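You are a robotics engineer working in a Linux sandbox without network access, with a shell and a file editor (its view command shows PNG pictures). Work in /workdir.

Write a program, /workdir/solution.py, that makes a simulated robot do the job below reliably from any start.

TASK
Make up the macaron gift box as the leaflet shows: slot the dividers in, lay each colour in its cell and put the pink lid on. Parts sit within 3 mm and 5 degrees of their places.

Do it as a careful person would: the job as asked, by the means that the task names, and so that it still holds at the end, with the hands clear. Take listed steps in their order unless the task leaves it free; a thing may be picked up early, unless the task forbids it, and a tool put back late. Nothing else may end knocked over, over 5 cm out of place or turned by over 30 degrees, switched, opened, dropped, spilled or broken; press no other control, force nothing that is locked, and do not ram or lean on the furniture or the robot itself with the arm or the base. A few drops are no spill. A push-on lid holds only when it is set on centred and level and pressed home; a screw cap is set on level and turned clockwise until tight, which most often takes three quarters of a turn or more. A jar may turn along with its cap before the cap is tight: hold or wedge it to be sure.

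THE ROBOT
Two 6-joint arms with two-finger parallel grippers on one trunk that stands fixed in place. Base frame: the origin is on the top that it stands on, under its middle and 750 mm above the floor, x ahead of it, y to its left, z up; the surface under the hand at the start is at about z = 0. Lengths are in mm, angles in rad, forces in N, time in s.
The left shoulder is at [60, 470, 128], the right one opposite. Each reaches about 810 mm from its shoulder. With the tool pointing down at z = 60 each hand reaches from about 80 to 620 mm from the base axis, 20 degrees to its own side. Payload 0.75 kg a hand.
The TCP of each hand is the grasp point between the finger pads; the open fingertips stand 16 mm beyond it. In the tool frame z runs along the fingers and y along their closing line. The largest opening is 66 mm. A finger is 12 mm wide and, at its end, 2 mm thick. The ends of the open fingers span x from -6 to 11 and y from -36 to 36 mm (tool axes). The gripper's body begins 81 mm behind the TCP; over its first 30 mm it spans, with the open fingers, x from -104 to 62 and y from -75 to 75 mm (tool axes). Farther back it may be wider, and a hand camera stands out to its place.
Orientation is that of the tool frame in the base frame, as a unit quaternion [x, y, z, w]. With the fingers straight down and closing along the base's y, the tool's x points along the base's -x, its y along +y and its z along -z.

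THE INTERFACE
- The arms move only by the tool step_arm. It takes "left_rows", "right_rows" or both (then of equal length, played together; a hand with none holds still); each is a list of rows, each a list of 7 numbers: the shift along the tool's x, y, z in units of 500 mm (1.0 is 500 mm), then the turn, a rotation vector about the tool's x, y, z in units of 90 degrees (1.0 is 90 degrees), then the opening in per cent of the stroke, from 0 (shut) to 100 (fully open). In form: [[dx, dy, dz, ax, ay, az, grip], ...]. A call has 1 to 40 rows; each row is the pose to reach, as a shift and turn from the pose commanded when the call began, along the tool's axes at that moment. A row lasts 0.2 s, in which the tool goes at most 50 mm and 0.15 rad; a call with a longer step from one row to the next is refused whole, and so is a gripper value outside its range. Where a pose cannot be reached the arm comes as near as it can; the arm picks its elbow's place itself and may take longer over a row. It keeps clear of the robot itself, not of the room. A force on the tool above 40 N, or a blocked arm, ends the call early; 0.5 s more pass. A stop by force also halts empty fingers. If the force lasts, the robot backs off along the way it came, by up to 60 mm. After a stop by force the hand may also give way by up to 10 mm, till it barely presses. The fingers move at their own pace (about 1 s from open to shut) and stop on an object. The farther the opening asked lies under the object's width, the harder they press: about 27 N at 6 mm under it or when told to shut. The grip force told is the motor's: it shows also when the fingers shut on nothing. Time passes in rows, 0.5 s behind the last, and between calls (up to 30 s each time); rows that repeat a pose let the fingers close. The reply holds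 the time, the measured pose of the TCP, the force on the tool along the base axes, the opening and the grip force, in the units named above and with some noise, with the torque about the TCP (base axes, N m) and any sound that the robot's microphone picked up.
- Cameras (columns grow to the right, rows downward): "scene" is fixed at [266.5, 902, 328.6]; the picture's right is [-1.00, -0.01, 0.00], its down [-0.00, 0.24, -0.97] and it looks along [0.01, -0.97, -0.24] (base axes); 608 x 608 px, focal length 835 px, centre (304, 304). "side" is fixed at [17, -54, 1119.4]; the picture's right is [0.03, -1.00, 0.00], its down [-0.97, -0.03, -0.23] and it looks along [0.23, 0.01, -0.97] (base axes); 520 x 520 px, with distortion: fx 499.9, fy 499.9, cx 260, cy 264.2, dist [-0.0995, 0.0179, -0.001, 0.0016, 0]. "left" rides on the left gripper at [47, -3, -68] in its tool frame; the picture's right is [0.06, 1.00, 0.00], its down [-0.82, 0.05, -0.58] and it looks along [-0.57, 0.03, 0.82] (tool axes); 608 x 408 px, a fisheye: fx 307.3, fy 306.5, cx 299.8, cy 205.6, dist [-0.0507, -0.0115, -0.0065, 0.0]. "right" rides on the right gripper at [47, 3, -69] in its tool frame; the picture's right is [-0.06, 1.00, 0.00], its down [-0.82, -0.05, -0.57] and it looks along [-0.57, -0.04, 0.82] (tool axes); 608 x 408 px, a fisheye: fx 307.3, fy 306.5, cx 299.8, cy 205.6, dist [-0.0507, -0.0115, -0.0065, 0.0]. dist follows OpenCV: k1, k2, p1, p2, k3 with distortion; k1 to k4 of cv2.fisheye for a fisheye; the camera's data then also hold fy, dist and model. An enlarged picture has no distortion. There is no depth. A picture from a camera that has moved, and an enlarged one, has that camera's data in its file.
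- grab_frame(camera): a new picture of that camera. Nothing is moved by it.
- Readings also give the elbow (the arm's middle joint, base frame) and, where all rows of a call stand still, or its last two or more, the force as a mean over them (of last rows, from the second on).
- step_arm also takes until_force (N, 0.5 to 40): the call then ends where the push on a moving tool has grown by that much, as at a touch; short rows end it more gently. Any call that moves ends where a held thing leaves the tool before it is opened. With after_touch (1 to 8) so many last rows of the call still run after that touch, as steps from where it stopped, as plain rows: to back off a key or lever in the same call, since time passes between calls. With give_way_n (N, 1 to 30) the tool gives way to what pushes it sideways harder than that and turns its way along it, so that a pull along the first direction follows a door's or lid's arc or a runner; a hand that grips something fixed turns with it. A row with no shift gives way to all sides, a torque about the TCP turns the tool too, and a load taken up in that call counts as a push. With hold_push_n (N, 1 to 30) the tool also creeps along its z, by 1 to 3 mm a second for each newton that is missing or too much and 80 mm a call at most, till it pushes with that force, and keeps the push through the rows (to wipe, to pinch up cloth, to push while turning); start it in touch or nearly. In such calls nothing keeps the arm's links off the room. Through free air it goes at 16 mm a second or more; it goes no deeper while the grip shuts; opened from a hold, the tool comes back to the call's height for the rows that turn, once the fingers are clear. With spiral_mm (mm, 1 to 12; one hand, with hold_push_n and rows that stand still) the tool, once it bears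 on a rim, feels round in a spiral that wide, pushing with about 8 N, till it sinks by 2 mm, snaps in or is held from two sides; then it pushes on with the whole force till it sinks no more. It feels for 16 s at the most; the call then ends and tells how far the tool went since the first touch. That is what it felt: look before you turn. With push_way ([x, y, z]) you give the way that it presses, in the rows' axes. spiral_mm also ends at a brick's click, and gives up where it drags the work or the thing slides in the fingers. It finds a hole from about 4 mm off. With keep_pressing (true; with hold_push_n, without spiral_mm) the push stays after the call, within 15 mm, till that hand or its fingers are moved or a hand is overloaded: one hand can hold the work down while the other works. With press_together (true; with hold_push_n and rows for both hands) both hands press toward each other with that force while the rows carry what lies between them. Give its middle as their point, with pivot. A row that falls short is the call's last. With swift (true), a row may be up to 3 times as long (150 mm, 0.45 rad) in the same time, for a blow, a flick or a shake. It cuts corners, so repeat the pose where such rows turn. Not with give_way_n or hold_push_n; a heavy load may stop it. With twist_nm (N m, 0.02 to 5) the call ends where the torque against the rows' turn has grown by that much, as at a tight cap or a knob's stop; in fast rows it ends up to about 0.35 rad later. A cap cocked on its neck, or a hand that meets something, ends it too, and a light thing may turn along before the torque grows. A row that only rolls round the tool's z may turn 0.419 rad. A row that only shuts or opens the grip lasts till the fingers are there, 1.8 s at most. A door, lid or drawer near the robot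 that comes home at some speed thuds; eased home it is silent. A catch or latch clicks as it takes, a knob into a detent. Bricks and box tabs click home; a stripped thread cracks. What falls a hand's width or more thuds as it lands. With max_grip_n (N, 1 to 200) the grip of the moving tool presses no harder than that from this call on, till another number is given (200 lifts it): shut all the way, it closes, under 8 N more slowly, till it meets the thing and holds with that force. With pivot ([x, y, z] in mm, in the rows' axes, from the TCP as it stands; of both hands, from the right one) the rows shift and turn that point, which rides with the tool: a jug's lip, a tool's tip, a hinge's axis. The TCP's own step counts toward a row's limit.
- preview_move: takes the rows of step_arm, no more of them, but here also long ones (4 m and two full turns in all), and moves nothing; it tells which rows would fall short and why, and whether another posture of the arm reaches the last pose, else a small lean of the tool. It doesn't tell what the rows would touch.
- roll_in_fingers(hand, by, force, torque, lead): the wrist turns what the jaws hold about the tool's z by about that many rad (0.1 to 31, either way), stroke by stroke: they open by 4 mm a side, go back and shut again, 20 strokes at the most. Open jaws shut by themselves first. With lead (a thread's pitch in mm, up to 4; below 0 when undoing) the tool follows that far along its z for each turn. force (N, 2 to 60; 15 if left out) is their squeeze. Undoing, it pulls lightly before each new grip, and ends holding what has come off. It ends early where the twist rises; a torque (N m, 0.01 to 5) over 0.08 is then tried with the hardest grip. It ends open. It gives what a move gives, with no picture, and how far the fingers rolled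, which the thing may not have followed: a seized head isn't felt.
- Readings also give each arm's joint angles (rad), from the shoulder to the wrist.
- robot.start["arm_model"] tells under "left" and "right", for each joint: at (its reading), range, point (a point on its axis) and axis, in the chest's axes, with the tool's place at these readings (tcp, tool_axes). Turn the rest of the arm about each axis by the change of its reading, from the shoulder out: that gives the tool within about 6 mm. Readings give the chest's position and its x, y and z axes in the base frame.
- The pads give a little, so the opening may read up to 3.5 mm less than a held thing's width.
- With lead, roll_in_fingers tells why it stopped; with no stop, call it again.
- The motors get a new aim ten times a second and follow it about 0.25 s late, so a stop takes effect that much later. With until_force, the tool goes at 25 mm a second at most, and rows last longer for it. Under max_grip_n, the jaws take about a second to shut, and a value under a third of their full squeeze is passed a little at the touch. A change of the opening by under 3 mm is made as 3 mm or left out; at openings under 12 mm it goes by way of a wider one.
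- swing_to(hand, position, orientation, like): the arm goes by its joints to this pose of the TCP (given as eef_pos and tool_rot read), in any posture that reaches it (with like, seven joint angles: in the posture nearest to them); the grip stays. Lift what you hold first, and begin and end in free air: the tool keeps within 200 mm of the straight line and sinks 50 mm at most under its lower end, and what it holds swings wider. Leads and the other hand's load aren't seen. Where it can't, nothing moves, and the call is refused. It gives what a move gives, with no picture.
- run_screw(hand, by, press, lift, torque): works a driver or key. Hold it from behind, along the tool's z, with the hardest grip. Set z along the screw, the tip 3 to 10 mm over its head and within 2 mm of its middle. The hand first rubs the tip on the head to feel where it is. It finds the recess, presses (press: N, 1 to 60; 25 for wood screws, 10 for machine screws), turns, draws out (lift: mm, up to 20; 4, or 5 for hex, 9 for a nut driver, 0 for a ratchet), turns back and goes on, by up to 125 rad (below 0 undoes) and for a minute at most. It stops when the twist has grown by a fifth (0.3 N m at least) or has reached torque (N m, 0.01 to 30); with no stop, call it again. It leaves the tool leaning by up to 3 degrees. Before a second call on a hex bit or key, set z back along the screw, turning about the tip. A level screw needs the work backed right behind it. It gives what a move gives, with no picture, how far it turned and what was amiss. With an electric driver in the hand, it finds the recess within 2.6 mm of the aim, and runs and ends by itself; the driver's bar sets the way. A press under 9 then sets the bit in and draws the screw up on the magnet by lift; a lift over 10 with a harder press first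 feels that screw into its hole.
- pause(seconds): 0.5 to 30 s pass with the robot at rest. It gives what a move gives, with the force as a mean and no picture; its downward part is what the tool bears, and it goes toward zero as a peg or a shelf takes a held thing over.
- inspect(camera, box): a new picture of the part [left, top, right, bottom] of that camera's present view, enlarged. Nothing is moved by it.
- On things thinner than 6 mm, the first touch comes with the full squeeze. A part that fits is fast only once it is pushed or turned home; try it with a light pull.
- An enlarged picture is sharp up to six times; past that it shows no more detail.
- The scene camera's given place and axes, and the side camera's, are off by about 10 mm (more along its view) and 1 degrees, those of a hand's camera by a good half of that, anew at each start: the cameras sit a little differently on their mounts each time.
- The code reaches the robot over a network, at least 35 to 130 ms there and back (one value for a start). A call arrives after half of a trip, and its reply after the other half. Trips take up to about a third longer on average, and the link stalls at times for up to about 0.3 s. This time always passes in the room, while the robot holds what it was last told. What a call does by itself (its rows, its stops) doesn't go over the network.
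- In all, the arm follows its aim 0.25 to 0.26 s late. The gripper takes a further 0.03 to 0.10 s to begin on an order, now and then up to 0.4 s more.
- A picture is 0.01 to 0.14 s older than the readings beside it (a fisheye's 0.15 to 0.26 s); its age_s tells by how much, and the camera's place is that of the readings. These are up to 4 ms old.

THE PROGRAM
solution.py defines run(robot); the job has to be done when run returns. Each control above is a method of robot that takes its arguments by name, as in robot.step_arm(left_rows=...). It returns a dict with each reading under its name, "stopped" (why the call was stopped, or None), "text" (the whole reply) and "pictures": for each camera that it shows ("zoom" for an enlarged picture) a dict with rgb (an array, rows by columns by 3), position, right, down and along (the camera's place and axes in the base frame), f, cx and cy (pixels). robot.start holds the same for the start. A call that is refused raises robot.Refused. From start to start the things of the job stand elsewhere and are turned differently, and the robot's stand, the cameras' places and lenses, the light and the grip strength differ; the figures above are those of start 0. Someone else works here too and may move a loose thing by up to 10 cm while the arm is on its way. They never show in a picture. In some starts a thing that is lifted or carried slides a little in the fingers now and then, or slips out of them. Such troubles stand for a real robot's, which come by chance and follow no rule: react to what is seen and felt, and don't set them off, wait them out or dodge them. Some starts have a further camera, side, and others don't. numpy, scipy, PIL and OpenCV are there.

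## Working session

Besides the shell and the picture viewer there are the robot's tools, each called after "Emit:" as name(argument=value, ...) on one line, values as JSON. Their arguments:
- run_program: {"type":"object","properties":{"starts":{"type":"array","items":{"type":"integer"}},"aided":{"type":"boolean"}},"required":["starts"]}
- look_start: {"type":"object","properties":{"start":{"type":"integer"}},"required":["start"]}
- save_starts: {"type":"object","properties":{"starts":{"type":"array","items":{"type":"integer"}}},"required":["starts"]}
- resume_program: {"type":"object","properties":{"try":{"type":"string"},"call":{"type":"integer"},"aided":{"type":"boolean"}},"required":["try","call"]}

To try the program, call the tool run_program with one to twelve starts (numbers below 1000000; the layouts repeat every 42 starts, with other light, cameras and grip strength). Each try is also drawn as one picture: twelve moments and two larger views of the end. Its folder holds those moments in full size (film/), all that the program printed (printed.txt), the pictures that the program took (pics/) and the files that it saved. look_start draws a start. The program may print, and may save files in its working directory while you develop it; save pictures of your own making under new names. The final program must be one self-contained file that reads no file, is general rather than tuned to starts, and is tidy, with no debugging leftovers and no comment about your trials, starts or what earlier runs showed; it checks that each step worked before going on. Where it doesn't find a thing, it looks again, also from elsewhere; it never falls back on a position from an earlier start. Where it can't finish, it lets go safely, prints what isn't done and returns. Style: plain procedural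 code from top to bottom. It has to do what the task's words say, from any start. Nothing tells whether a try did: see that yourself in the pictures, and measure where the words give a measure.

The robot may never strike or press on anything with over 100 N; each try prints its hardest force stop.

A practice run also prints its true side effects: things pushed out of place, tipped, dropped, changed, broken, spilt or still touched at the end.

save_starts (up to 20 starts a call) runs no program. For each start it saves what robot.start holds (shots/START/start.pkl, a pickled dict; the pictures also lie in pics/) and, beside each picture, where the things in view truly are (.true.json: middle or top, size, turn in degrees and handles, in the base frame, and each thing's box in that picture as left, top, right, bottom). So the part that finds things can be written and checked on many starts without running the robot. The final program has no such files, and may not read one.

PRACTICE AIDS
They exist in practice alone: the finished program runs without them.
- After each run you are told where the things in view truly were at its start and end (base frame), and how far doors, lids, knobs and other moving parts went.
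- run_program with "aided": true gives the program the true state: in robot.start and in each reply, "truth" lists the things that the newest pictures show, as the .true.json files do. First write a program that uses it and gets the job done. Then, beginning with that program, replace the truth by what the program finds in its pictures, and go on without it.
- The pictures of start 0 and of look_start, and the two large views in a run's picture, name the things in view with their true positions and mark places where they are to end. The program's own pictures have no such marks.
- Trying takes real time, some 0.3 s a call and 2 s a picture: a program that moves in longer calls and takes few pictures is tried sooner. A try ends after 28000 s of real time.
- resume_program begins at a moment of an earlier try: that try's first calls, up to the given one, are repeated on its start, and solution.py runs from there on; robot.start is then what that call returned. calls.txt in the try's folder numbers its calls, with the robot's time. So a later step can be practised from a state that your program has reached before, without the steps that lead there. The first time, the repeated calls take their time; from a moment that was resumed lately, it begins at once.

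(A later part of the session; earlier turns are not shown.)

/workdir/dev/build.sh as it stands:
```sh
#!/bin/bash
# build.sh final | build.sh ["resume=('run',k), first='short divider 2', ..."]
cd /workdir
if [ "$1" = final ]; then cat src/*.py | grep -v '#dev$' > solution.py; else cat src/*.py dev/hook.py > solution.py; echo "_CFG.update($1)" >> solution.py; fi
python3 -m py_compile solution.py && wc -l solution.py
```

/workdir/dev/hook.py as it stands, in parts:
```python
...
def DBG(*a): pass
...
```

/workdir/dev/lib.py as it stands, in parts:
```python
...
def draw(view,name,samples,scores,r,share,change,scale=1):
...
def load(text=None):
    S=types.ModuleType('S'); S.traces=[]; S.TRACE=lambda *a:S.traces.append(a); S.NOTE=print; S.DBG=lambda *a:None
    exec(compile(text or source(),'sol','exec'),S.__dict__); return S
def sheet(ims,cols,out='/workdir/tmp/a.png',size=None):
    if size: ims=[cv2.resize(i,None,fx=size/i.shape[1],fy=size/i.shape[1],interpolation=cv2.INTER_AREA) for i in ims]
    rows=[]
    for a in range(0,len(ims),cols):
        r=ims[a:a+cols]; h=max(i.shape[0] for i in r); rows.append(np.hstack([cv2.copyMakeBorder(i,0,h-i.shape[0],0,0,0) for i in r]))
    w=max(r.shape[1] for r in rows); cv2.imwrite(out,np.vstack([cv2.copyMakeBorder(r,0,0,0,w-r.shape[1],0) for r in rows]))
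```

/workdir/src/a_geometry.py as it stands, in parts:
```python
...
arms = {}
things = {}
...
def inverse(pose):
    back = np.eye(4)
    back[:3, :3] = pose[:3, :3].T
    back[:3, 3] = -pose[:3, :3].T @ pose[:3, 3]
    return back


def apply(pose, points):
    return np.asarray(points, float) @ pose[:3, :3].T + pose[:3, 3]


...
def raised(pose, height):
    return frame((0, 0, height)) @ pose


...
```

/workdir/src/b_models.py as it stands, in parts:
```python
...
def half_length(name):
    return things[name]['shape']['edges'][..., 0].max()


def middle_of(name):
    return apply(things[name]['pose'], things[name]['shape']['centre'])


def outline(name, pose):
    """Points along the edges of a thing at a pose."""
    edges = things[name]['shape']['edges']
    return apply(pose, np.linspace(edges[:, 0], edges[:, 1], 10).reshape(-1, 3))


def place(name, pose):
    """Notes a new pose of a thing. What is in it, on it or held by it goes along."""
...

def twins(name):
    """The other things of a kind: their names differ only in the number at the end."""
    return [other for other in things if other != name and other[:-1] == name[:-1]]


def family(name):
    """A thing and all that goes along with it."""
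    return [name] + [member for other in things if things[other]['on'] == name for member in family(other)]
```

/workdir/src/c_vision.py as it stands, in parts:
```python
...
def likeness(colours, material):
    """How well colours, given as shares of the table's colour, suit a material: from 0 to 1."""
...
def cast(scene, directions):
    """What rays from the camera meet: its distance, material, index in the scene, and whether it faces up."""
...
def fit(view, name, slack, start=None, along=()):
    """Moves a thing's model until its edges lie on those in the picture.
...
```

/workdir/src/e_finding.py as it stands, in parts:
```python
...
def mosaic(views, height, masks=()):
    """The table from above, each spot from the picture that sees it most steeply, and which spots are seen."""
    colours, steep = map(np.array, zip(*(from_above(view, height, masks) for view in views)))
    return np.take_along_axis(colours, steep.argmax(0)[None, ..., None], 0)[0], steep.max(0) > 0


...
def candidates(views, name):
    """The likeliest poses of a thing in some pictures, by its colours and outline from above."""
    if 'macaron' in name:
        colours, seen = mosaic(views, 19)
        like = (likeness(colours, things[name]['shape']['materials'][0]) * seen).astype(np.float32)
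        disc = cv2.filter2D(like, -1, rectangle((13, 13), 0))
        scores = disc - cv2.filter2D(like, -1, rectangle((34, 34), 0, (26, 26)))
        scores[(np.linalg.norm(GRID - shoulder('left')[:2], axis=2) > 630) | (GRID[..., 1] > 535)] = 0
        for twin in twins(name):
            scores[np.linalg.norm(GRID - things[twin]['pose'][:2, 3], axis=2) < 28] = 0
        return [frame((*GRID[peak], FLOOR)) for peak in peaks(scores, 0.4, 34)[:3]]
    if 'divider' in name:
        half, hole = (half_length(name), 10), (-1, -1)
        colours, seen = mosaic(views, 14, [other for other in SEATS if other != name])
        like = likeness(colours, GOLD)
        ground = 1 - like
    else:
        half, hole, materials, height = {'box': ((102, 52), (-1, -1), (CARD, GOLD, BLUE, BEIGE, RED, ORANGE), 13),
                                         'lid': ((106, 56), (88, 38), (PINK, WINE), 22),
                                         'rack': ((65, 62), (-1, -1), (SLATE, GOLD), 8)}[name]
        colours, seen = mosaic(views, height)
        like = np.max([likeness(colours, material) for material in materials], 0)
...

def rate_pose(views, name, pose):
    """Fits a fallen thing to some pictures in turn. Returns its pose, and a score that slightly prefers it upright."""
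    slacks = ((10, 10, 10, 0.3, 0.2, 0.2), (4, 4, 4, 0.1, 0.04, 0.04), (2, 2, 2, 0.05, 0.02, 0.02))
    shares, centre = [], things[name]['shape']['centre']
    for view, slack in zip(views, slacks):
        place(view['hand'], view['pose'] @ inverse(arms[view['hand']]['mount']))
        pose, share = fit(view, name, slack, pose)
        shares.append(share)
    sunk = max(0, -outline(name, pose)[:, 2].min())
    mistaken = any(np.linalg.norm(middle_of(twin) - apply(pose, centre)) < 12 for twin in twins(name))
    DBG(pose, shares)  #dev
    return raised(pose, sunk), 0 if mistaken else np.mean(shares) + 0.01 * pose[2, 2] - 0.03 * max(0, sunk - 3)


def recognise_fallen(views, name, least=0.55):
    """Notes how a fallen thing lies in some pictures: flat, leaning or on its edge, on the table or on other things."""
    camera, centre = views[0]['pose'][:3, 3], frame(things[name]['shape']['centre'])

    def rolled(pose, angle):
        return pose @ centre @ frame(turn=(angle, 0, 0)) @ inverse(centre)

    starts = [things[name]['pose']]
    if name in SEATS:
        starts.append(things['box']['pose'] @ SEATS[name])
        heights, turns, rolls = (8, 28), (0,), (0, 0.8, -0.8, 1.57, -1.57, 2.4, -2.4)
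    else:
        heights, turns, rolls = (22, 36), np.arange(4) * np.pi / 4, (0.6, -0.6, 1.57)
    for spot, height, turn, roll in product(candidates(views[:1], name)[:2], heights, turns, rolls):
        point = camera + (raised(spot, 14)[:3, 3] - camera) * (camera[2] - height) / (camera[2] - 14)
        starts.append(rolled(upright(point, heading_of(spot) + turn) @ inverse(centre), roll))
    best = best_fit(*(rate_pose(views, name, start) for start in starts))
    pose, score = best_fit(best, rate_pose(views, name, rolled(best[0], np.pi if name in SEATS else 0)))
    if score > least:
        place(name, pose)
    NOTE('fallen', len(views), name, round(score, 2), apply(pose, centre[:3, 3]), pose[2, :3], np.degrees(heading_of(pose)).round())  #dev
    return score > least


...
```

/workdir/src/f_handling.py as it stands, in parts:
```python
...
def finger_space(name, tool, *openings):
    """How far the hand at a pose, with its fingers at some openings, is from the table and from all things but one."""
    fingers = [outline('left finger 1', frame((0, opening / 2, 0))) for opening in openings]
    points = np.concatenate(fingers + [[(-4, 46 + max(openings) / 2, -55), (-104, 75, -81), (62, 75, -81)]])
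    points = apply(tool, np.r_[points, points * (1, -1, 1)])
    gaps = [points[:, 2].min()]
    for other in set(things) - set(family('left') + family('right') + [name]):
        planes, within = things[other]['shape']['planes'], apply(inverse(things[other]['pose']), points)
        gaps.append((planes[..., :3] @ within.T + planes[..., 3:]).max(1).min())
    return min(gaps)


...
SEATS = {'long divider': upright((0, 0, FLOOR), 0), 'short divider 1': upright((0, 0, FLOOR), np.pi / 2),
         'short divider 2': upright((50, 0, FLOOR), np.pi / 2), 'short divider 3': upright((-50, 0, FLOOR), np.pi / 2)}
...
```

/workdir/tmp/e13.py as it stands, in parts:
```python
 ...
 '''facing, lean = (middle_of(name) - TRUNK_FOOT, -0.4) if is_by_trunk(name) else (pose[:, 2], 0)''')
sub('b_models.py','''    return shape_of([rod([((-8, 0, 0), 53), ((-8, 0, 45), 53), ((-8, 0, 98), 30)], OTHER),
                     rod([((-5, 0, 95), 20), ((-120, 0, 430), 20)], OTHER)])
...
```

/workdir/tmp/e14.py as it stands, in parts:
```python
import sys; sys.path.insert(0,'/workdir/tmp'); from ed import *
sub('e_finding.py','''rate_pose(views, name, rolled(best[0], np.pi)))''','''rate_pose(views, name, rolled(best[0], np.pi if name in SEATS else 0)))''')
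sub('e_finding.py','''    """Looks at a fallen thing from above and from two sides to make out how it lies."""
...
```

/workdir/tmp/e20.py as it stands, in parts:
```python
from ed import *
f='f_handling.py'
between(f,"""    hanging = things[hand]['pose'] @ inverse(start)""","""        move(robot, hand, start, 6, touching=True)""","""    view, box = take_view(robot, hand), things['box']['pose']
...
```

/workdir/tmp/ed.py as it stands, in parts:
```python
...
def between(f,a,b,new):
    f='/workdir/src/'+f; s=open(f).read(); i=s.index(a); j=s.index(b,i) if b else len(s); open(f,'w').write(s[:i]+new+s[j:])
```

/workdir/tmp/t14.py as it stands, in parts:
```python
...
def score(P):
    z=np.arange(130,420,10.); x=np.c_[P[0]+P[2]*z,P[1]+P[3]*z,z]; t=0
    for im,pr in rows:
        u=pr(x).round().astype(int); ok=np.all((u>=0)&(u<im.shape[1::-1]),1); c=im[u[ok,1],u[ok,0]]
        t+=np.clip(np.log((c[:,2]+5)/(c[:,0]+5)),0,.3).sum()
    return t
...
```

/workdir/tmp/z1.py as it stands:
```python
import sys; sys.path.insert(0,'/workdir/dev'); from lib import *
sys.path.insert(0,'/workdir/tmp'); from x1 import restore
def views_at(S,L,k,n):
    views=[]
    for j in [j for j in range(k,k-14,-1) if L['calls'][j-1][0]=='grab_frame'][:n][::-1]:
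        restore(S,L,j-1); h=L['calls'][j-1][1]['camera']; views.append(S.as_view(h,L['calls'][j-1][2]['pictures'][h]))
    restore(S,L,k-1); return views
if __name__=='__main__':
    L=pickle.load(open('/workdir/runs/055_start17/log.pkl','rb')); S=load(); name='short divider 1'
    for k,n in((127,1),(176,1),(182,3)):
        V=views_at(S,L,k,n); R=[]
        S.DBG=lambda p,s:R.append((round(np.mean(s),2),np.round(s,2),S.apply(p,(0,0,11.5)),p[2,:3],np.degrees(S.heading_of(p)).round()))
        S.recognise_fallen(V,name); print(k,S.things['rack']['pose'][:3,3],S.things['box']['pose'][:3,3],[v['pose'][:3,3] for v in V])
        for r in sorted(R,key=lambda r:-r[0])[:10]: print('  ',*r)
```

```bash
cd /workdir; cp -r src old/src_055; python3 - <<'E'
import sys; sys.path.insert(0,'tmp'); from ed import *
sub('b_models.py','''def twins(name):
    """The other things of a kind: their names differ only in the number at the end."""
    return [other for other in things if other != name and other[:-1] == name[:-1]]
''','''def colour_of(name):
    return things[name]['shape']['materials'][0]


def twins(name):
    """The other things of the same colour."""
    return [other for other in things if other != name and colour_of(other) == colour_of(name)]


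def distances_to(name, points):
    """About how far some points are from a thing; below 0 for those inside it."""
    planes, within = things[name]['shape']['planes'], apply(inverse(things[name]['pose']), points)
    return (planes[..., :3] @ within.T + planes[..., 3:]).max(1).min(0)
''')
sub('e_finding.py',"likeness(colours, things[name]['shape']['materials'][0])","likeness(colours, colour_of(name))")
sub('e_finding.py',"mosaic(views, 14, [other for other in SEATS if other != name])","mosaic(views, 14, twins(name))")
between('e_finding.py','def rate_pose(','def recognise_fallen(','''def share_over_twins(view, name, points):
    """The share of some points that a picture shows on, or right beside, the other things of a thing's colour."""
    to_camera = inverse(view['pose'])
    swollen = [(dict(thing['shape'], planes=thing['shape']['planes'] - (0, 0, 0, 4)), to_camera @ thing['pose'])
               for thing in map(things.get, twins(name))]
    seen = apply(to_camera, points)
    return np.mean(cast(swollen, seen / np.linalg.norm(seen, axis=1)[:, None])[2] >= 0)


def rate_pose(views, name, pose):
    """Fits a fallen thing to some pictures in turn. Returns its pose and a score.

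    A pose scores less if it sinks into the table or the rack, and nothing if it only covers a twin.
    """
    slacks = ((10, 10, 10, 0.3, 0.2, 0.2), (4, 4, 4, 0.1, 0.04, 0.04), (2, 2, 2, 0.05, 0.02, 0.02))
    shares = []
    for view, slack in zip(views, slacks):
        place(view['hand'], view['pose'] @ inverse(arms[view['hand']]['mount']))
        pose, share = fit(view, name, slack, pose)
        shares.append(share)
    points = outline(name, pose)
    sunk = max(0, -points[:, 2].min())
    flaw = 0.03 * max(0, sunk - 3) + 0.5 * np.mean(distances_to('rack', points) < -1)
    mistaken = np.mean([share_over_twins(view, name, points) for view in views]) > 0.7
    DBG(pose, shares, flaw, [share_over_twins(view, name, points) for view in views])  #dev
    return raised(pose, sunk), 0 if mistaken else np.mean(shares) + 0.01 * pose[2, 2] - flaw


''')
sub('f_handling.py','''    gaps = [points[:, 2].min()]
    for other in set(things) - set(family('left') + family('right') + [name]):
        planes, within = things[other]['shape']['planes'], apply(inverse(things[other]['pose']), points)
        gaps.append((planes[..., :3] @ within.T + planes[..., 3:]).max(1).min())
    return min(gaps)
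''','''    others = set(things) - set(family('left') + family('right') + [name])
    return min(points[:, 2].min(), *(distances_to(other, points).min() for other in others))
''')
E
sed -i 's/S.DBG=lambda p,s:R.append((round(np.mean(s),2),np.round(s,2),/S.DBG=lambda p,s,f,t:R.append((round(np.mean(s),2),np.round(s,2),round(f,2),np.round(t,2),/; s/for k,n in((127,1),(176,1),(182,3)):/for k,n in((127,1),(133,3),(159,1),(176,1),(182,3),(194,1),(200,3),(227,1),(244,1)):/; s/\[:10\]: print/[:5]: print/' tmp/z1.py; python3 tmp/z1.py
```

```text
fallen 1 short divider 1 0.93 [ 181.95 -269.33   17.69] [-0.01 -1.   -0.04] 84.0
127 [ 176.05 -277.13    0.77] [209.12   9.36   0.27] [array([ 108.87, -217.24,  245.39])]
   0.98 [0.98] 0.0 [1.] [164.62  -4.53  29.36] [-0.02  0.07  1.  ] 2.0
   0.97 [0.97] 0.0 [1.] [163.76  -4.43  29.82] [-0.03  0.99  0.1 ] 2.0
   0.96 [0.96] 0.1 [0.15] [ 180.34 -268.94    7.33] [ 0.01 -0.74  0.67] 85.0
   0.96 [0.96] 0.0 [1.] [165.48  -3.28  28.76] [ 0.01 -1.   -0.09] -0.0
   0.94 [0.94] 0.02 [0.] [ 190.2  -270.23    9.56] [-0.01  0.13  0.99] 84.0
fallen 3 short divider 1 0.42 [220.9   17.46  10.9 ] [-0.   -1.   -0.06] 0.0
133 [ 176.05 -277.13    0.77] [209.12   9.36   0.27] [array([167.51, -92.  , 244.11]), array([ 68.73,  37.66, 243.55]), array([ 77.6 , -77.04, 244.71])]
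   0.98 [1.   1.   0.94] 0.0 [1.   0.88 1.  ] [213.05   5.68  25.2 ] [0.01 0.01 1.  ] 0.0
   0.65 [0.97 0.   0.98] 0.0 [1.   0.54 1.  ] [215.97   4.72  28.88] [0.01 0.65 0.76] 0.0
   0.63 [0.97 0.   0.92] 0.0 [1.   0.59 1.  ] [216.37   4.78  28.36] [-0.   -0.64 -0.76] 0.0
   0.6 [0.91 0.   0.89] 0.0 [1.   0.26 1.  ] [168.16   2.17  32.01] [-0.02  0.07  1.  ] 1.0
   0.6 [0.97 0.82 0.  ] 0.0 [1.   0.59 1.  ] [221.39  14.46   8.26] [0.   0.69 0.72] 0.0
fallen 1 short divider 1 0.92 [ 179.79 -257.5    25.1 ] [0.02 1.   0.01] 84.0
159 [ 176.05 -277.13    0.77] [208.44   4.09  -0.01] [array([204.26, 102.14, 263.61])]
   0.97 [0.97] 0.04 [1.] [157.73  -0.73   7.43] [ 0.01 -0.03  1.  ] 0.0
   0.93 [0.93] 0.07 [0.62] [155.95   4.55   5.07] [ 0.03 -0.68 -0.73] 1.0
   0.93 [0.93] 0.0 [0.96] [158.38   7.64  27.33] [ 0.03 -0.03  1.  ] 1.0
   0.92 [0.92] 0.0 [0.] [ 179.79 -257.5    25.1 ] [0.02 1.   0.01] 84.0
   0.91 [0.91] 0.0 [1.] [207.99   7.17  26.  ] [-0.    0.04 -1.  ] 0.0
fallen 1 short divider 1 0.91 [ 181.85 -269.27   19.31] [ 0.02 -1.   -0.01] 85.0
176 [ 176.05 -277.13    0.77] [208.67   3.9    0.09] [array([  96.14, -230.62,  248.11])]
   0.93 [0.93] 0.13 [0.2] [ 180.78 -268.4     7.59] [ 0.06 -0.74  0.67] 85.0
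   0.91 [0.91] 0.0 [0.28] [ 181.85 -269.27   19.31] [ 0.02 -1.   -0.01] 85.0
   0.91 [0.91] 0.0 [0.28] [ 182.08 -269.23   18.69] [ 0.   -1.   -0.02] 84.0
   0.91 [0.91] 0.0 [0.28] [ 181.94 -269.25   19.09] [ 0.01 -1.   -0.02] 85.0
   0.88 [0.88] 0.16 [0.09] [ 185.91 -268.9     9.71] [0.09 0.72 0.69] 86.0
fallen 3 short divider 1 0.9 [ 182.66 -269.63   19.97] [-0.   -1.   -0.02] 84.0
182 [ 176.05 -277.13    0.77] [208.67   3.9    0.09] [array([ 106.05, -240.94,  248.02]), array([ 124.11, -276.09,  257.6 ]), array([ 244.5 , -363.67,  246.91])]
   0.93 [1.   0.97 0.81] 0.16 [0.32 0.17 0.17] [ 178.46 -267.16    8.22] [ 0.08 -0.76  0.64] 83.0
   0.9 [0.88 0.93 0.9 ] 0.0 [0.   0.   0.15] [ 182.67 -269.64   19.98] [-0.   -1.   -0.02] 84.0
   0.9 [0.87 0.93 0.9 ] 0.0 [0.   0.   0.14] [ 182.66 -269.64   19.95] [-0.   -1.   -0.02] 84.0
   0.9 [0.88 0.93 0.9 ] 0.0 [0.   0.   0.15] [ 182.66 -269.63   19.97] [-0.   -1.   -0.02] 84.0
   0.89 [0.88 0.88 0.91] 0.0 [0.01 0.   0.14] [ 182.61 -269.52   19.71] [ 0.01 -1.   -0.01] 84.0
fallen 1 short divider 1 0.92 [ 181.94 -269.11   18.85] [ 0.02 -1.   -0.  ] 85.0
194 [ 176.05 -277.13    0.77] [208.52   4.14   0.17] [array([ 103.2 , -236.32,  247.95])]
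   0.96 [0.96] 0.0 [1.] [179.14 -11.85  30.64] [0.   0.08 1.  ] 1.0
   0.95 [0.95] 0.0 [1.] [180.03  -3.6   23.04] [ 0.06 -0.06 -1.  ] -3.0
   0.94 [0.94] 0.0 [1.] [179.22 -11.55  31.11] [0.01 1.   0.05] 0.0
   0.92 [0.92] 0.11 [0.14] [ 180.82 -268.03    7.79] [ 0.05 -0.75  0.66] 85.0
   0.92 [0.92] 0.0 [0.28] [ 182.28 -269.02   17.93] [-0.01 -1.   -0.02] 84.0
fallen 3 short divider 1 0.12 [224.2  261.91  28.98] [-0.01  1.    0.01] 80.0
200 [ 176.05 -277.13    0.77] [208.52   4.14   0.17] [array([181.27, -99.41, 246.34]), array([ 89.88,  55.62, 247.28]), array([ 92.28, -84.41, 245.22])]
   0.59 [0.88 0.   0.9 ] 0.0 [1.  0.2 1. ] [177.24  -3.96  33.94] [0.   0.08 1.  ] 1.0
   0.12 [0.   0.   0.36] 0.0 [0. 0. 0.] [224.2  261.91  28.98] [-0.01  1.    0.01] 80.0
   0.09 [0.   0.   0.28] 0.0 [0. 0. 0.] [224.36 261.86  29.05] [-0.01 -0.69 -0.73] 80.0
   0.08 [0.   0.   0.24] 0.0 [0. 0. 0.] [224.   261.13  27.36] [-0.01 -1.   -0.  ] 80.0
   0.08 [0.25 0.   0.  ] 0.0 [0. 0. 0.] [217.57 264.88  29.17] [-0.08 -1.   -0.03] 83.0
fallen 1 short divider 1 0.88 [ 178.27 -256.8    24.76] [0.03 1.   0.01] 84.0
227 [ 176.05 -277.13    0.77] [208.3    3.94  -0.2 ] [array([171.21,  95.04, 262.04])]
   1.0 [1.] 0.0 [1.] [179.15   9.72  31.05] [ 0.06  0.04 -1.  ] 1.0
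   0.88 [0.88] 0.0 [0.2] [ 178.27 -256.8    24.76] [0.03 1.   0.01] 84.0
   0.86 [0.86] 0.0 [0.28] [ 178.59 -263.13   20.45] [ 0.01 -1.   -0.02] 84.0
   0.84 [0.84] 0.0 [0.28] [ 177.99 -253.56   27.  ] [ 0.03 -1.   -0.03] 84.0
   0.79 [0.79] 0.0 [0.15] [ 178.55 -251.07   30.7 ] [ 0.02 -0.95  0.32] 84.0
fallen 1 short divider 1 0.87 [ 181.73 -269.46   19.5 ] [ 0.04 -1.    0.03] 85.0
244 [ 176.05 -277.13    0.77] [208.79   3.86  -0.04] [array([  96.48, -230.19,  247.45])]
   0.94 [0.94] 0.0 [1.] [163.71 -11.58  30.53] [-0.    0.08  1.  ] 1.0
   0.94 [0.94] 0.0 [1.] [163.92 -15.32  34.21] [-0.02  0.09  1.  ] 2.0
   0.91 [0.91] 0.15 [0.12] [ 185.73 -269.13    9.48] [0.04 0.73 0.68] 85.0
   0.91 [0.91] 0.0 [1.] [159.17 -10.    29.58] [-0.07  1.    0.07] 5.0
   0.9 [0.9] 0.0 [1.] [163.32 -10.51  30.07] [-0.02 -1.   -0.06] 2.0
```

```bash
cd /workdir; cat > tmp/z2.py <<'E'
import sys; sys.path.insert(0,'/workdir/dev'); from lib import *
sys.path.insert(0,'/workdir/tmp'); from x1 import restore
from z1 import views_at
import re,os
N=load(); N.NOTE=lambda *a:None
O=load(''.join(open(f).read() for f in sorted(glob.glob('/workdir/old/src_055/*.py')))); O.NOTE=lambda *a:None
for d in sorted(glob.glob('/workdir/runs/*'))[::-1][int(sys.argv[1])::2]:
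    if not os.path.exists(d+'/notes.txt') or int(os.path.basename(d)[:3])<26: continue
    ev=[(int(m[1]),int(m[2]),m[3]) for m in re.finditer(r'\[(\d+)\] fallen (\d) (\w+ (?:divider|macaron)(?: \d)?) \d',open(d+'/notes.txt').read()) if 'divider' in m[3] or m[2]=='3']
    if not ev: continue
    L=pickle.load(open(d+'/log.pkl','rb'))
    for k,n,name in ev:
        try: V=views_at(N,L,k,n)
        except Exception as e: print('skip',d,k,e); continue
        R=[]; N.DBG=lambda p,s,f,t:R.append((p,s,f,t))
        ok=N.recognise_fallen(V,name)
        def old(r):
            p=r[0]; sunk=max(0,-N.outline(name,p)[:,2].min()); c=N.things[name]['shape']['centre']
            mis=any(np.linalg.norm(N.middle_of(t)-N.apply(p,c))<12 for t in N.things if t!=name and t[:-1]==name[:-1])
            return 0 if mis else np.mean(r[1])+.01*p[2,2]-.03*max(0,sunk-3)
        def new(r): return 0 if np.mean(r[3])>.7 else np.mean(r[1])+.01*r[0][2,2]-r[2]
        a,b=max(R,key=old),max(R,key=new); c=N.things[name]['shape']['centre']
        pa,pb=N.apply(a[0],c),N.apply(b[0],c)
        diff=np.linalg.norm(pa-pb)>2 or (old(a)>.55)!=(new(b)>.55)
        print('DIFF' if diff else 'same',os.path.basename(d),k,n,name,round(old(a),2),round(new(b),2),'twin',round(np.mean(a[3]),2),'flaw',round(a[2],2),*((pa,a[0][2,:3],pb,b[0][2,:3]) if diff else ()),flush=True)
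E
(OMP_NUM_THREADS=1 timeout 560 python3 tmp/z2.py 0 > tmp/z2a.out & OMP_NUM_THREADS=1 timeout 560 python3 tmp/z2.py 1 > tmp/z2b.out; wait); cat tmp/z2?.out | grep -c same; cat tmp/z2?.out | grep -v same; tail -qn1 tmp/z2?.out; cat tmp/z2?.out | grep same | awk '{for(i=1;i<=NF;i++) if($i=="twin" && $(i+1)>0.35) print}'
```

```text
141
DIFF 055_start17 127 1 short divider 1 0.99 0.93 twin 1.0 flaw 0.0 [164.62  -4.53  29.36] [-0.02  0.07  1.  ] [ 181.95 -269.33   17.69] [-0.01 -1.   -0.04]
DIFF 055_start17 133 3 short divider 1 0.99 0.42 twin 0.96 flaw 0.0 [213.05   5.68  25.2 ] [0.01 0.01 1.  ] [220.9   17.46  10.9 ] [-0.   -1.   -0.06]
DIFF 055_start17 159 1 short divider 1 0.94 0.92 twin 0.96 flaw 0.0 [158.38   7.64  27.33] [ 0.03 -0.03  1.  ] [ 179.79 -257.5    25.1 ] [0.02 1.   0.01]
DIFF 055_start17 182 3 short divider 1 0.91 0.9 twin 0.22 flaw 0.16 [ 178.46 -267.16    8.22] [ 0.08 -0.76  0.64] [ 182.66 -269.63   19.97] [-0.   -1.   -0.02]
DIFF 055_start17 194 1 short divider 1 0.97 0.92 twin 1.0 flaw 0.0 [179.14 -11.85  30.64] [0.   0.08 1.  ] [ 181.94 -269.11   18.85] [ 0.02 -1.   -0.  ]
DIFF 055_start17 200 3 short divider 1 0.6 0.12 twin 0.73 flaw 0.0 [177.24  -3.96  33.94] [0.   0.08 1.  ] [224.2  261.91  28.98] [-0.01  1.    0.01]
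DIFF 055_start17 227 1 short divider 1 0.99 0.88 twin 1.0 flaw 0.0 [179.15   9.72  31.05] [ 0.06  0.04 -1.  ] [ 178.27 -256.8    24.76] [0.03 1.   0.01]
DIFF 055_start17 244 1 short divider 1 0.95 0.87 twin 1.0 flaw 0.0 [163.71 -11.58  30.53] [-0.    0.08  1.  ] [ 181.73 -269.46   19.5 ] [ 0.04 -1.    0.03]
DIFF 053_start8 218 1 short divider 2 1.01 0.96 twin 1.0 flaw 0.0 [183.39  11.9   28.03] [-0.   -0.01  1.  ] [267.57  10.83   8.23] [0.   0.02 1.  ]
DIFF 052_start5 338 1 short divider 3 0.9 0.86 twin 0.86 flaw 0.04 [273.39 -12.3    4.18] [0.01 0.77 0.64] [166.69  -8.7   20.66] [0.19 0.   0.98]
DIFF 052_start36 215 1 short divider 2 0.85 0.81 twin 0.0 flaw 0.09 [ 161.2  -231.08   10.58] [0.06 0.11 0.99] [ 151.85 -230.51   20.93] [ 0.04 -1.   -0.01]
same 050_start27 461 3 red macaron 1 1.01 1.01 twin 0.0 flaw 0.0
same 050_start14 791 3 blue macaron 2 0.88 0.88 twin 0.0 flaw 0.0
same 055_start17 165 3 short divider 1 0.84 0.84 twin 0.4 flaw 0.0
same 055_start17 233 3 short divider 1 0.78 0.78 twin 0.39 flaw 0.0
same 053_start8 224 3 short divider 2 0.91 0.91 twin 0.66 flaw 0.0
same 053_start8 251 1 short divider 2 0.95 0.95 twin 0.64 flaw 0.0
same 053_start8 257 3 short divider 2 0.95 0.95 twin 0.65 flaw 0.0
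same 053_start8 285 1 short divider 2 0.93 0.93 twin 0.6 flaw 0.0
same 053_start8 291 3 short divider 2 0.94 0.94 twin 0.65 flaw 0.0
same 053_start8 317 1 short divider 2 0.91 0.91 twin 0.59 flaw 0.0
same 053_start8 323 3 short divider 2 0.93 0.93 twin 0.62 flaw 0.0
same 053_start8 348 1 short divider 2 0.89 0.89 twin 0.45 flaw 0.0
same 053_start8 354 3 short divider 2 0.94 0.94 twin 0.62 flaw 0.0
same 053_start8 379 1 short divider 2 0.88 0.88 twin 0.53 flaw 0.0
same 053_start8 385 3 short divider 2 0.92 0.92 twin 0.63 flaw 0.0
same 052_start5 344 3 short divider 3 0.55 0.55 twin 0.65 flaw 0.0
same 054_start8 310 1 short divider 3 0.96 0.96 twin 0.58 flaw 0.0
same 054_start8 316 3 short divider 3 0.99 0.99 twin 0.63 flaw 0.0
same 054_start22 245 1 short divider 2 0.98 0.98 twin 0.59 flaw 0.0
same 054_start22 251 3 short divider 2 0.97 0.97 twin 0.63 flaw 0.0
same 053_start22 247 1 short divider 2 0.85 0.85 twin 0.64 flaw 0.0
same 053_start22 253 3 short divider 2 0.95 0.95 twin 0.64 flaw 0.0
same 053_start22 280 1 short divider 2 0.87 0.87 twin 0.61 flaw 0.0
same 053_start22 286 3 short divider 2 0.87 0.87 twin 0.48 flaw 0.0
same 052_start36 151 1 short divider 1 0.92 0.92 twin 0.64 flaw 0.0
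same 052_start36 157 3 short divider 1 0.91 0.91 twin 0.64 flaw 0.0
same 052_start36 308 1 short divider 3 0.88 0.88 twin 0.64 flaw 0.0
same 052_start36 314 3 short divider 3 0.89 0.89 twin 0.66 flaw 0.0
```

```bash
cd /workdir; python3 - <<'E'
import sys; sys.path.insert(0,'tmp'); from ed import *
between('e_finding.py','def share_over_twins(','def recognise_fallen(','''def share_over_twins(view, name, pose):
    """The share of a thing's middle line that a picture shows on, or right beside, others of its colour."""
    to_camera = inverse(view['pose'])
    swollen = [(dict(thing['shape'], planes=thing['shape']['planes'] - (0, 0, 0, 4)), to_camera @ thing['pose'])
               for thing in map(things.get, twins(name))]
    line = things[name]['shape']['centre'] + np.outer(np.linspace(-1, 1, 20), (half_length(name), 0, 0))
    seen = apply(to_camera @ pose, line)
    return np.mean(cast(swollen, seen / np.linalg.norm(seen, axis=1)[:, None])[2] >= 0)


def rate_pose(views, name, pose):
    """Fits a fallen thing to some pictures in turn. Returns its pose and a score.

    A pose scores less if it sinks into the table or the rack, and nothing if it only covers a twin.
    """
    slacks = ((10, 10, 10, 0.3, 0.2, 0.2), (4, 4, 4, 0.1, 0.04, 0.04), (2, 2, 2, 0.05, 0.02, 0.02))
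    shares = []
    for view, slack in zip(views, slacks):
        place(view['hand'], view['pose'] @ inverse(arms[view['hand']]['mount']))
        pose, share = fit(view, name, slack, pose)
        shares.append(share)
    points = outline(name, pose)
    sunk = max(0, -points[:, 2].min())
    flaw = 0.03 * max(0, sunk - 3) + 0.5 * np.mean(distances_to('rack', points) < -1)
    mistaken = np.mean([share_over_twins(view, name, pose) for view in views]) > 0.7
    DBG(pose, shares, flaw, [share_over_twins(view, name, pose) for view in views])  #dev
    return raised(pose, sunk), 0 if mistaken else np.mean(shares) + 0.01 * pose[2, 2] - flaw


''')
E
sed -i "s/if 'divider' in m\[3\] or m\[2\]=='3'\]/if 'divider' in m[3]]/" tmp/z2.py
(OMP_NUM_THREADS=1 timeout 570 python3 tmp/z2.py 0 > tmp/z2a.out & OMP_NUM_THREADS=1 timeout 570 python3 tmp/z2.py 1 > tmp/z2b.out; wait); cat tmp/z2?.out | grep -c same; cat tmp/z2?.out | grep -v same; tail -qn1 tmp/z2?.out; cat tmp/z2?.out | grep same | awk '{for(i=1;i<=NF;i++) if($i=="twin" && $(i+1)>0.35) print}'
```

```text
136
DIFF 055_start17 127 1 short divider 1 0.99 0.93 twin 1.0 flaw 0.0 [164.62  -4.53  29.36] [-0.02  0.07  1.  ] [ 181.95 -269.33   17.69] [-0.01 -1.   -0.04]
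DIFF 055_start17 133 3 short divider 1 0.99 0.61 twin 1.0 flaw 0.0 [213.05   5.68  25.2 ] [0.01 0.01 1.  ] [168.16   2.17  32.01] [-0.02  0.07  1.  ]
DIFF 055_start17 159 1 short divider 1 0.94 0.92 twin 1.0 flaw 0.0 [158.38   7.64  27.33] [ 0.03 -0.03  1.  ] [ 179.79 -257.5    25.1 ] [0.02 1.   0.01]
DIFF 055_start17 182 3 short divider 1 0.91 0.9 twin 0.0 flaw 0.16 [ 178.46 -267.16    8.22] [ 0.08 -0.76  0.64] [ 182.66 -269.63   19.97] [-0.   -1.   -0.02]
DIFF 055_start17 194 1 short divider 1 0.97 0.92 twin 1.0 flaw 0.0 [179.14 -11.85  30.64] [0.   0.08 1.  ] [ 181.94 -269.11   18.85] [ 0.02 -1.   -0.  ]
DIFF 055_start17 227 1 short divider 1 0.99 0.88 twin 1.0 flaw 0.0 [179.15   9.72  31.05] [ 0.06  0.04 -1.  ] [ 178.27 -256.8    24.76] [0.03 1.   0.01]
DIFF 055_start17 244 1 short divider 1 0.95 0.87 twin 1.0 flaw 0.0 [163.71 -11.58  30.53] [-0.    0.08  1.  ] [ 181.73 -269.46   19.5 ] [ 0.04 -1.    0.03]
DIFF 053_start8 218 1 short divider 2 1.01 0.96 twin 1.0 flaw 0.0 [183.39  11.9   28.03] [-0.   -0.01  1.  ] [267.57  10.83   8.23] [0.   0.02 1.  ]
DIFF 052_start5 338 1 short divider 3 0.9 0.86 twin 1.0 flaw 0.04 [273.39 -12.3    4.18] [0.01 0.77 0.64] [166.69  -8.7   20.66] [0.19 0.   0.98]
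DIFF 052_start36 215 1 short divider 2 0.85 0.81 twin 0.0 flaw 0.09 [ 161.2  -231.08   10.58] [0.06 0.11 0.99] [ 151.85 -230.51   20.93] [ 0.04 -1.   -0.01]
same 028_start48 96 3 long divider 0.96 0.96 twin 0.0 flaw 0.0
same 028_start47 337 3 short divider 3 0.85 0.85 twin 0.2 flaw 0.0
same 055_start17 200 3 short divider 1 0.6 0.6 twin 0.67 flaw 0.0
```

```bash
cd /workdir; sed -i 's/for view in views\]) > 0.7$/for view in views]) > 0.6/' src/e_finding.py; grep -n "> 0.6$" src/e_finding.py; grep -A3 "^\[215\] fallen" runs/052_start36/notes.txt; dev/build.sh "last='short divider 3', drop=dict(names=['short divider'], range=[(12,75)], p=1), seed=6"
```

```text
41:    return best[1] > 0.6
246:    mistaken = np.mean([share_over_twins(view, name, pose) for view in views]) > 0.6
[215] fallen 1 short divider 2 0.88 [ 159.16 -231.11   15.14] [ 0.06 -0.14 -0.99] 85.0
[221] fallen 3 short divider 2 0.84 [ 152.38 -230.2    21.27] [-0.03 -1.   -0.04] 84.0
[221] plan 12 17.90292504341172
[223] refine right short divider 2 0.88 [-0.91  0.94  0.32  0.12  0.45 -0.29]
2164 solution.py
```

Emit:
run_program(starts=[17,4,29,22])

```text
start 17: the program ran to its end; ended at 715 s after 344 calls; force stops 0; side effects: none; picture: runs/056_start17/film.png
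truly, at the start (base frame, mm): gift box middle [201.0, 6.0, 13.0], turned -34.0 degrees; long divider middle [225.0, -282.0, 20.0], turned -95.0 degrees; short divider middle [130.0, -273.0, 20.0], turned -95.0 degrees; short divider middle [161.0, -276.0, 20.0], turned -95.0 degrees; short divider middle [193.0, -279.0, 20.0], turned -95.0 degrees; red macaron middle [317.0, 314.0, 17.0], turned -107.0 degrees; orange macaron middle [365.0, 223.0, 17.0], turned -70.0 degrees; blue macaron middle [268.0, 405.0, 17.0], turned -33.0 degrees; beige macaron middle [225.0, 266.0, 17.0], turned 4.0 degrees; blue macaron middle [295.0, 244.0, 17.0], turned -96.0 degrees; beige macaron middle [338.0, 384.0, 17.0], turned -59.0 degrees; red macaron middle [386.0, 293.0, 17.0], turned -22.0 degrees; orange macaron middle [247.0, 336.0, 17.0], turned 15.0 degrees; gift box lid middle [365.0, -290.0, 26.0], turned 104.0 degrees; black macaron middle [408.0, 363.0, 17.0], turned -107.0 degrees; square tray middle [317.0, 314.0, 6.0], turned -107.0 degrees
truly, at the end (base frame, mm): gift box middle [214.0, 3.0, 13.0], turned -1.0 degrees; long divider middle [214.0, 3.0, 16.0], turned -1.0 degrees; short divider middle [164.0, 4.0, 16.0], turned 89.0 degrees; short divider middle [264.0, 2.0, 16.0], turned 89.0 degrees; short divider middle [214.0, 3.0, 16.0], turned -91.0 degrees; red macaron middle [317.0, 314.0, 17.0], turned -107.0 degrees; orange macaron middle [365.0, 223.0, 17.0], turned -70.0 degrees; blue macaron middle [268.0, 405.0, 17.0], turned -33.0 degrees; beige macaron middle [225.0, 266.0, 17.0], turned 4.0 degrees; blue macaron middle [295.0, 244.0, 17.0], turned -96.0 degrees; beige macaron middle [338.0, 384.0, 17.0], turned -59.0 degrees; red macaron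 middle [386.0, 293.0, 17.0], turned -22.0 degrees; orange macaron middle [247.0, 336.0, 17.0], turned 15.0 degrees; gift box lid middle [365.0, -290.0, 26.0], turned 104.0 degrees; black macaron middle [408.0, 363.0, 17.0], turned -107.0 degrees; square tray middle [317.0, 314.0, 6.0], turned -107.0 degrees
Trouble: the short divider 1 slipped out of the fingers.
Trouble: the short divider 2 slipped out of the fingers.
Trouble: the short divider 3 slipped out of the fingers.
The gift box is made up.

start 4: the program ran to its end; ended at 750 s after 363 calls; force stops 0; side effects: none; picture: runs/056_start4/film.png
truly, at the start (base frame, mm): gift box middle [266.0, -76.0, 13.0], turned 4.0 degrees; long divider middle [195.0, -304.0, 20.0], turned -123.0 degrees; short divider middle [114.0, -252.0, 20.0], turned -123.0 degrees; short divider middle [141.0, -269.0, 20.0], turned -123.0 degrees; short divider middle [168.0, -287.0, 20.0], turned -123.0 degrees; red macaron middle [188.0, 229.0, 17.0], turned -95.0 degrees; orange macaron middle [254.0, 150.0, 17.0], turned -58.0 degrees; blue macaron middle [122.0, 309.0, 17.0], turned -21.0 degrees; beige macaron middle [109.0, 163.0, 17.0], turned 16.0 degrees; blue macaron middle [181.0, 157.0, 17.0], turned -84.0 degrees; beige macaron middle [195.0, 302.0, 17.0], turned -47.0 degrees; red macaron middle [261.0, 222.0, 17.0], turned -10.0 degrees; orange macaron middle [116.0, 236.0, 17.0], turned 27.0 degrees; gift box lid middle [433.0, -368.0, 26.0], turned -108.0 degrees; black macaron middle [268.0, 295.0, 17.0], turned -95.0 degrees; square tray middle [188.0, 229.0, 6.0], turned -95.0 degrees
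truly, at the end (base frame, mm): gift box middle [213.0, 14.0, 13.0], turned -1.0 degrees; long divider middle [213.0, 13.0, 16.0], turned -1.0 degrees; short divider middle [163.0, 14.0, 16.0], turned 88.0 degrees; short divider middle [264.0, 12.0, 16.0], turned 89.0 degrees; short divider middle [213.0, 14.0, 16.0], turned 89.0 degrees; red macaron middle [188.0, 229.0, 17.0], turned -95.0 degrees; orange macaron middle [254.0, 150.0, 17.0], turned -58.0 degrees; blue macaron middle [122.0, 309.0, 17.0], turned -21.0 degrees; beige macaron middle [109.0, 163.0, 17.0], turned 16.0 degrees; blue macaron middle [181.0, 157.0, 17.0], turned -84.0 degrees; beige macaron middle [195.0, 302.0, 17.0], turned -47.0 degrees; red macaron middle [261.0, 222.0, 17.0], turned -10.0 degrees; orange macaron middle [116.0, 236.0, 17.0], turned 27.0 degrees; gift box lid middle [433.0, -368.0, 26.0], turned -108.0 degrees; black macaron middle [268.0, 295.0, 17.0], turned -95.0 degrees; divider rack middle [154.0, -278.0, 8.0], turned -123.0 degrees
Trouble: the short divider 1 slipped out of the fingers.
Trouble: the short divider 2 slipped out of the fingers.
Trouble: the short divider 3 slipped out of the fingers.
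The gift box is made up.

start 29: the program ran to its end; ended at 768 s after 375 calls; force stops 0; side effects: none; picture: runs/056_start29/film.png
truly, at the start (base frame, mm): gift box middle [227.0, -93.0, 13.0], turned 93.0 degrees; long divider middle [311.0, -336.0, 20.0], turned -101.0 degrees; short divider middle [217.0, -318.0, 20.0], turned -101.0 degrees; short divider middle [249.0, -324.0, 20.0], turned -101.0 degrees; short divider middle [280.0, -330.0, 20.0], turned -101.0 degrees; red macaron middle [249.0, 205.0, 17.0], turned -54.0 degrees; orange macaron middle [351.0, 190.0, 17.0], turned -17.0 degrees; blue macaron middle [147.0, 221.0, 17.0], turned 20.0 degrees; beige macaron middle [233.0, 103.0, 17.0], turned 57.0 degrees; blue macaron middle [292.0, 146.0, 17.0], turned -43.0 degrees; beige macaron middle [206.0, 264.0, 17.0], turned -6.0 degrees; red macaron middle [308.0, 248.0, 17.0], turned 31.0 degrees; orange macaron middle [190.0, 162.0, 17.0], turned 68.0 degrees; gift box lid middle [455.0, -236.0, 26.0], turned 111.0 degrees; square tray middle [249.0, 205.0, 6.0], turned -54.0 degrees; divider rack middle [264.0, -327.0, 8.0], turned -101.0 degrees
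truly, at the end (base frame, mm): gift box middle [250.0, -21.0, 13.0], turned 22.0 degrees; long divider middle [251.0, -21.0, 16.0], turned 22.0 degrees; short divider middle [297.0, -3.0, 16.0], turned -68.0 degrees; short divider middle [204.0, -39.0, 16.0], turned -68.0 degrees; short divider middle [251.0, -21.0, 16.0], turned -68.0 degrees; red macaron middle [249.0, 205.0, 17.0], turned -54.0 degrees; orange macaron middle [351.0, 190.0, 17.0], turned -17.0 degrees; blue macaron middle [147.0, 221.0, 17.0], turned 20.0 degrees; beige macaron middle [233.0, 103.0, 17.0], turned 57.0 degrees; blue macaron middle [292.0, 146.0, 17.0], turned -43.0 degrees; beige macaron middle [206.0, 264.0, 17.0], turned -6.0 degrees; red macaron middle [308.0, 248.0, 17.0], turned 31.0 degrees; orange macaron middle [190.0, 162.0, 17.0], turned 68.0 degrees; gift box lid middle [455.0, -236.0, 26.0], turned 111.0 degrees; black macaron middle [265.0, 307.0, 17.0], turned -54.0 degrees; divider rack middle [266.0, -327.0, 8.0], turned -102.0 degrees
Trouble: the box is no longer where it was.
Trouble: the box slipped out of the fingers.
Trouble: the short divider 1 slipped out of the fingers.
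Trouble: the short divider 2 slipped out of the fingers.
Trouble: the short divider 3 slipped out of the fingers.
The gift box is made up.

start 22: the program ran to its end; ended at 945 s after 410 calls; force stops 0; side effects: none; picture: runs/056_start22/film.png
truly, at the start (base frame, mm): gift box middle [350.0, -1.0, 13.0], turned -33.0 degrees; long divider middle [180.0, -214.0, 20.0], turned -82.0 degrees; short divider middle [84.0, -227.0, 20.0], turned -82.0 degrees; short divider middle [116.0, -223.0, 20.0], turned -82.0 degrees; short divider middle [148.0, -218.0, 20.0], turned -82.0 degrees; red macaron middle [345.0, 269.0, 17.0], turned -83.0 degrees; orange macaron middle [426.0, 206.0, 17.0], turned -46.0 degrees; blue macaron middle [263.0, 332.0, 17.0], turned -9.0 degrees; beige macaron middle [281.0, 188.0, 17.0], turned 28.0 degrees; blue macaron middle [354.0, 197.0, 17.0], turned -72.0 degrees; beige macaron middle [336.0, 341.0, 17.0], turned -35.0 degrees; red macaron middle [417.0, 278.0, 17.0], turned 2.0 degrees; orange macaron middle [272.0, 260.0, 17.0], turned 39.0 degrees; gift box lid middle [336.0, -321.0, 26.0], turned -88.0 degrees; black macaron middle [408.0, 350.0, 17.0], turned -83.0 degrees; square tray middle [345.0, 269.0, 6.0], turned -83.0 degrees
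truly, at the end (base frame, mm): gift box middle [212.0, 1.0, 13.0], turned 2.0 degrees; long divider middle [212.0, 1.0, 16.0], turned 3.0 degrees; short divider middle [162.0, -1.0, 16.0], turned -87.0 degrees; short divider middle [262.0, 4.0, 16.0], turned -87.0 degrees; short divider middle [212.0, 1.0, 16.0], turned -88.0 degrees; red macaron middle [345.0, 269.0, 17.0], turned -83.0 degrees; orange macaron middle [426.0, 206.0, 17.0], turned -46.0 degrees; blue macaron middle [263.0, 332.0, 17.0], turned -9.0 degrees; beige macaron middle [281.0, 188.0, 17.0], turned 28.0 degrees; blue macaron middle [354.0, 197.0, 17.0], turned -72.0 degrees; beige macaron middle [336.0, 341.0, 17.0], turned -35.0 degrees; red macaron middle [417.0, 278.0, 17.0], turned 2.0 degrees; orange macaron middle [272.0, 260.0, 17.0], turned 39.0 degrees; gift box lid middle [336.0, -321.0, 26.0], turned -88.0 degrees; black macaron middle [408.0, 350.0, 17.0], turned -83.0 degrees; square tray middle [345.0, 269.0, 6.0], turned -83.0 degrees
Trouble: the short divider 1 slipped out of the fingers.
Trouble: the short divider 2 slipped out of the fingers.
Trouble: the short divider 3 is no longer where it was.
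Trouble: the short divider 3 is no longer where it was.
Trouble: the short divider 3 is no longer where it was.
Trouble: the short divider 3 is no longer where it was.
Trouble: the short divider 3 is no longer where it was.
Trouble: the short divider 3 slipped out of the fingers.
The gift box is made up.
```

```bash
cd /workdir; grep -H -E "leant|blocked" runs/056*/notes.txt | cut -c1-150; n=$(grep -n "short divider 3" runs/056_start22/notes.txt | head -1 | cut -d: -f1); sed -n "$((n-2)),$((n+32))p" runs/056_start22/notes.txt | cut -c1-150
```

```text
[257] refine right short divider 2 0.64 [ 0.   -0.   -0.27  0.   -0.46  0.  ]
[257] left at [-1.66 -1.51]
[264] refine right short divider 3 0.44 [-0.    0.07 -0.   -0.08  0.    0.09]
[264] TROUBLE the short divider 3 is no longer where it was 
[279] refine right short divider 3 0.81 [ 1.74  1.73 -0.    3.54  0.02  0.56]
[282] refine right short divider 3 0.46 [-0.29 -0.51  0.    0.17 -0.01 -0.28]
[282] TROUBLE the short divider 3 is no longer where it was 
[297] refine right short divider 3 0.47 [-0.29 -0.29  0.01  0.24 -0.01 -0.46]
[297] TROUBLE the short divider 3 is no longer where it was 
[311] refine right short divider 3 0.48 [ 0.33 -0.47  0.01  0.11 -0.01 -0.53]
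[311] TROUBLE the short divider 3 is no longer where it was 
[325] refine right short divider 3 0.48 [ 0.1  -0.02  0.   -0.21 -0.   -0.55]
[325] TROUBLE the short divider 3 is no longer where it was 
[339] refine right short divider 3 0.78 [ 1.08  1.23  0.08  4.81 -0.02 -0.54]
[342] refine right short divider 3 0.56 [ 1.61  1.57  0.54 -1.98  0.   -0.35]
[347] take short divider 3 0.7 [-0.7   0.47 -0.94]
[348] PRACTICE DROP short divider 3
[349] cut short right the held thing left the tool 
[349] TROUBLE the short divider 3 slipped out of the fingers 
[357] in slot short divider 3 0 [0. 0.] [0. 0.]
[359] fallen 1 short divider 3 0.97 [  79.81 -229.69   21.75] [0.03 0.02 1.  ] 97.0
[365] fallen 3 short divider 3 0.88 [  80.45 -227.95   20.64] [-0.02 -0.01  1.  ] 97.0
[365] plan 2 0.95
[367] refine right short divider 3 0.91 [ 0.98  0.3   0.33  1.5  -0.05 -0.21]
[369] refine right short divider 3 0.93 [-0.85 -0.43  0.21 -2.2  -0.07 -0.15]
[373] take short divider 3 0.7 [ 0.23 -0.14  0.75]
[376] hanging 0 stayed 0
[385] refine right box 0.93 [-0.11 -0.2   0.14  0.04 -0.19 -0.02]
[386] watch box 0.98 [-2.29  0.16  1.09  0.26 -0.06  0.09]
[386] refine left short divider 3 0.99 [-0.34  0.15 -1.6  -0.02 -0.94 -0.14]
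[387] carry [ 1.09  0.27  1.61 -0.32 -0.32 -0.08] 0.7
[388] carry [-1.45  0.33 -0.12  0.    0.08 -0.02] 0.7
[389] carry [ 1.43 -1.55  4.43 -0.12 -0.36 -0.07] 0.7
[390] refine right box 0.92 [-3.57 -5.31  0.05 -0.01  0.08  0.89]
[391] watch box 0.99 [-0.56 -0.26  0.33 -0.04 -0.05  0.03]
```

```bash
cd /workdir; cat > tmp/z3.py <<'E'
import sys; sys.path.insert(0,'/workdir/dev'); from lib import *
run=sys.argv[1]; L=pickle.load(open(f'/workdir/runs/{run}/log.pkl','rb')); ims=[]
for k in map(int,sys.argv[2:]):
    F=[f for f in L['fits'] if f[0]==k]; pic=list(L['calls'][k-1][2]['pictures'].values())[0]
    f=F[0]; print(k,[(g[1],round(g[5],2)) for g in F][:14])
    ims.append(draw(pic,f[1],f[2],f[3],f[4].astype(float),f[5],f[6],scale=1.25))
sheet(ims,2)
E
python3 tmp/z3.py 056_start22 263 264 281 282 296 297
```

```text
263 [('rack', np.float64(0.64)), ('rack', np.float64(0.65)), ('rack', np.float64(0.04))]
264 [('short divider 3', np.float64(0.44)), ('short divider 3', np.float64(0.44)), ('short divider 3', np.float64(0.47)), ('short divider 3', np.float64(0.44)), ('short divider 3', np.float64(0.44)), ('short divider 3', np.float64(0.44)), ('short divider 3', np.float64(0.45)), ('short divider 3', np.float64(0.44)), ('short divider 3', np.float64(0.28)), ('short divider 3', np.float64(0.46)), ('short divider 3', np.float64(0.4)), ('short divider 3', np.float64(0.45)), ('short divider 3', np.float64(0.44))]
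281 [('rack', np.float64(0.51)), ('rack', np.float64(0.51)), ('rack', np.float64(0.08))]
282 [('short divider 3', np.float64(0.46)), ('short divider 3', np.float64(0.48)), ('short divider 3', np.float64(0.47)), ('short divider 3', np.float64(0.44)), ('short divider 3', np.float64(0.47)), ('short divider 3', np.float64(0.47)), ('short divider 3', np.float64(0.47)), ('short divider 3', np.float64(0.44)), ('short divider 3', np.float64(0.48)), ('short divider 3', np.float64(0.5)), ('short divider 3', np.float64(0.47)), ('short divider 3', np.float64(0.48)), ('short divider 3', np.float64(0.46))]
296 [('rack', np.float64(0.67)), ('rack', np.float64(0.67)), ('rack', np.float64(0.05))]
297 [('short divider 3', np.float64(0.47)), ('short divider 3', np.float64(0.46)), ('short divider 3', np.float64(0.5)), ('short divider 3', np.float64(0.47)), ('short divider 3', np.float64(0.49)), ('short divider 3', np.float64(0.49)), ('short divider 3', np.float64(0.44)), ('short divider 3', np.float64(0.5)), ('short divider 3', np.float64(0.46)), ('short divider 3', np.float64(0.46)), ('short divider 3', np.float64(0.46)), ('short divider 3', np.float64(0.45)), ('short divider 3', np.float64(0.46))]
```

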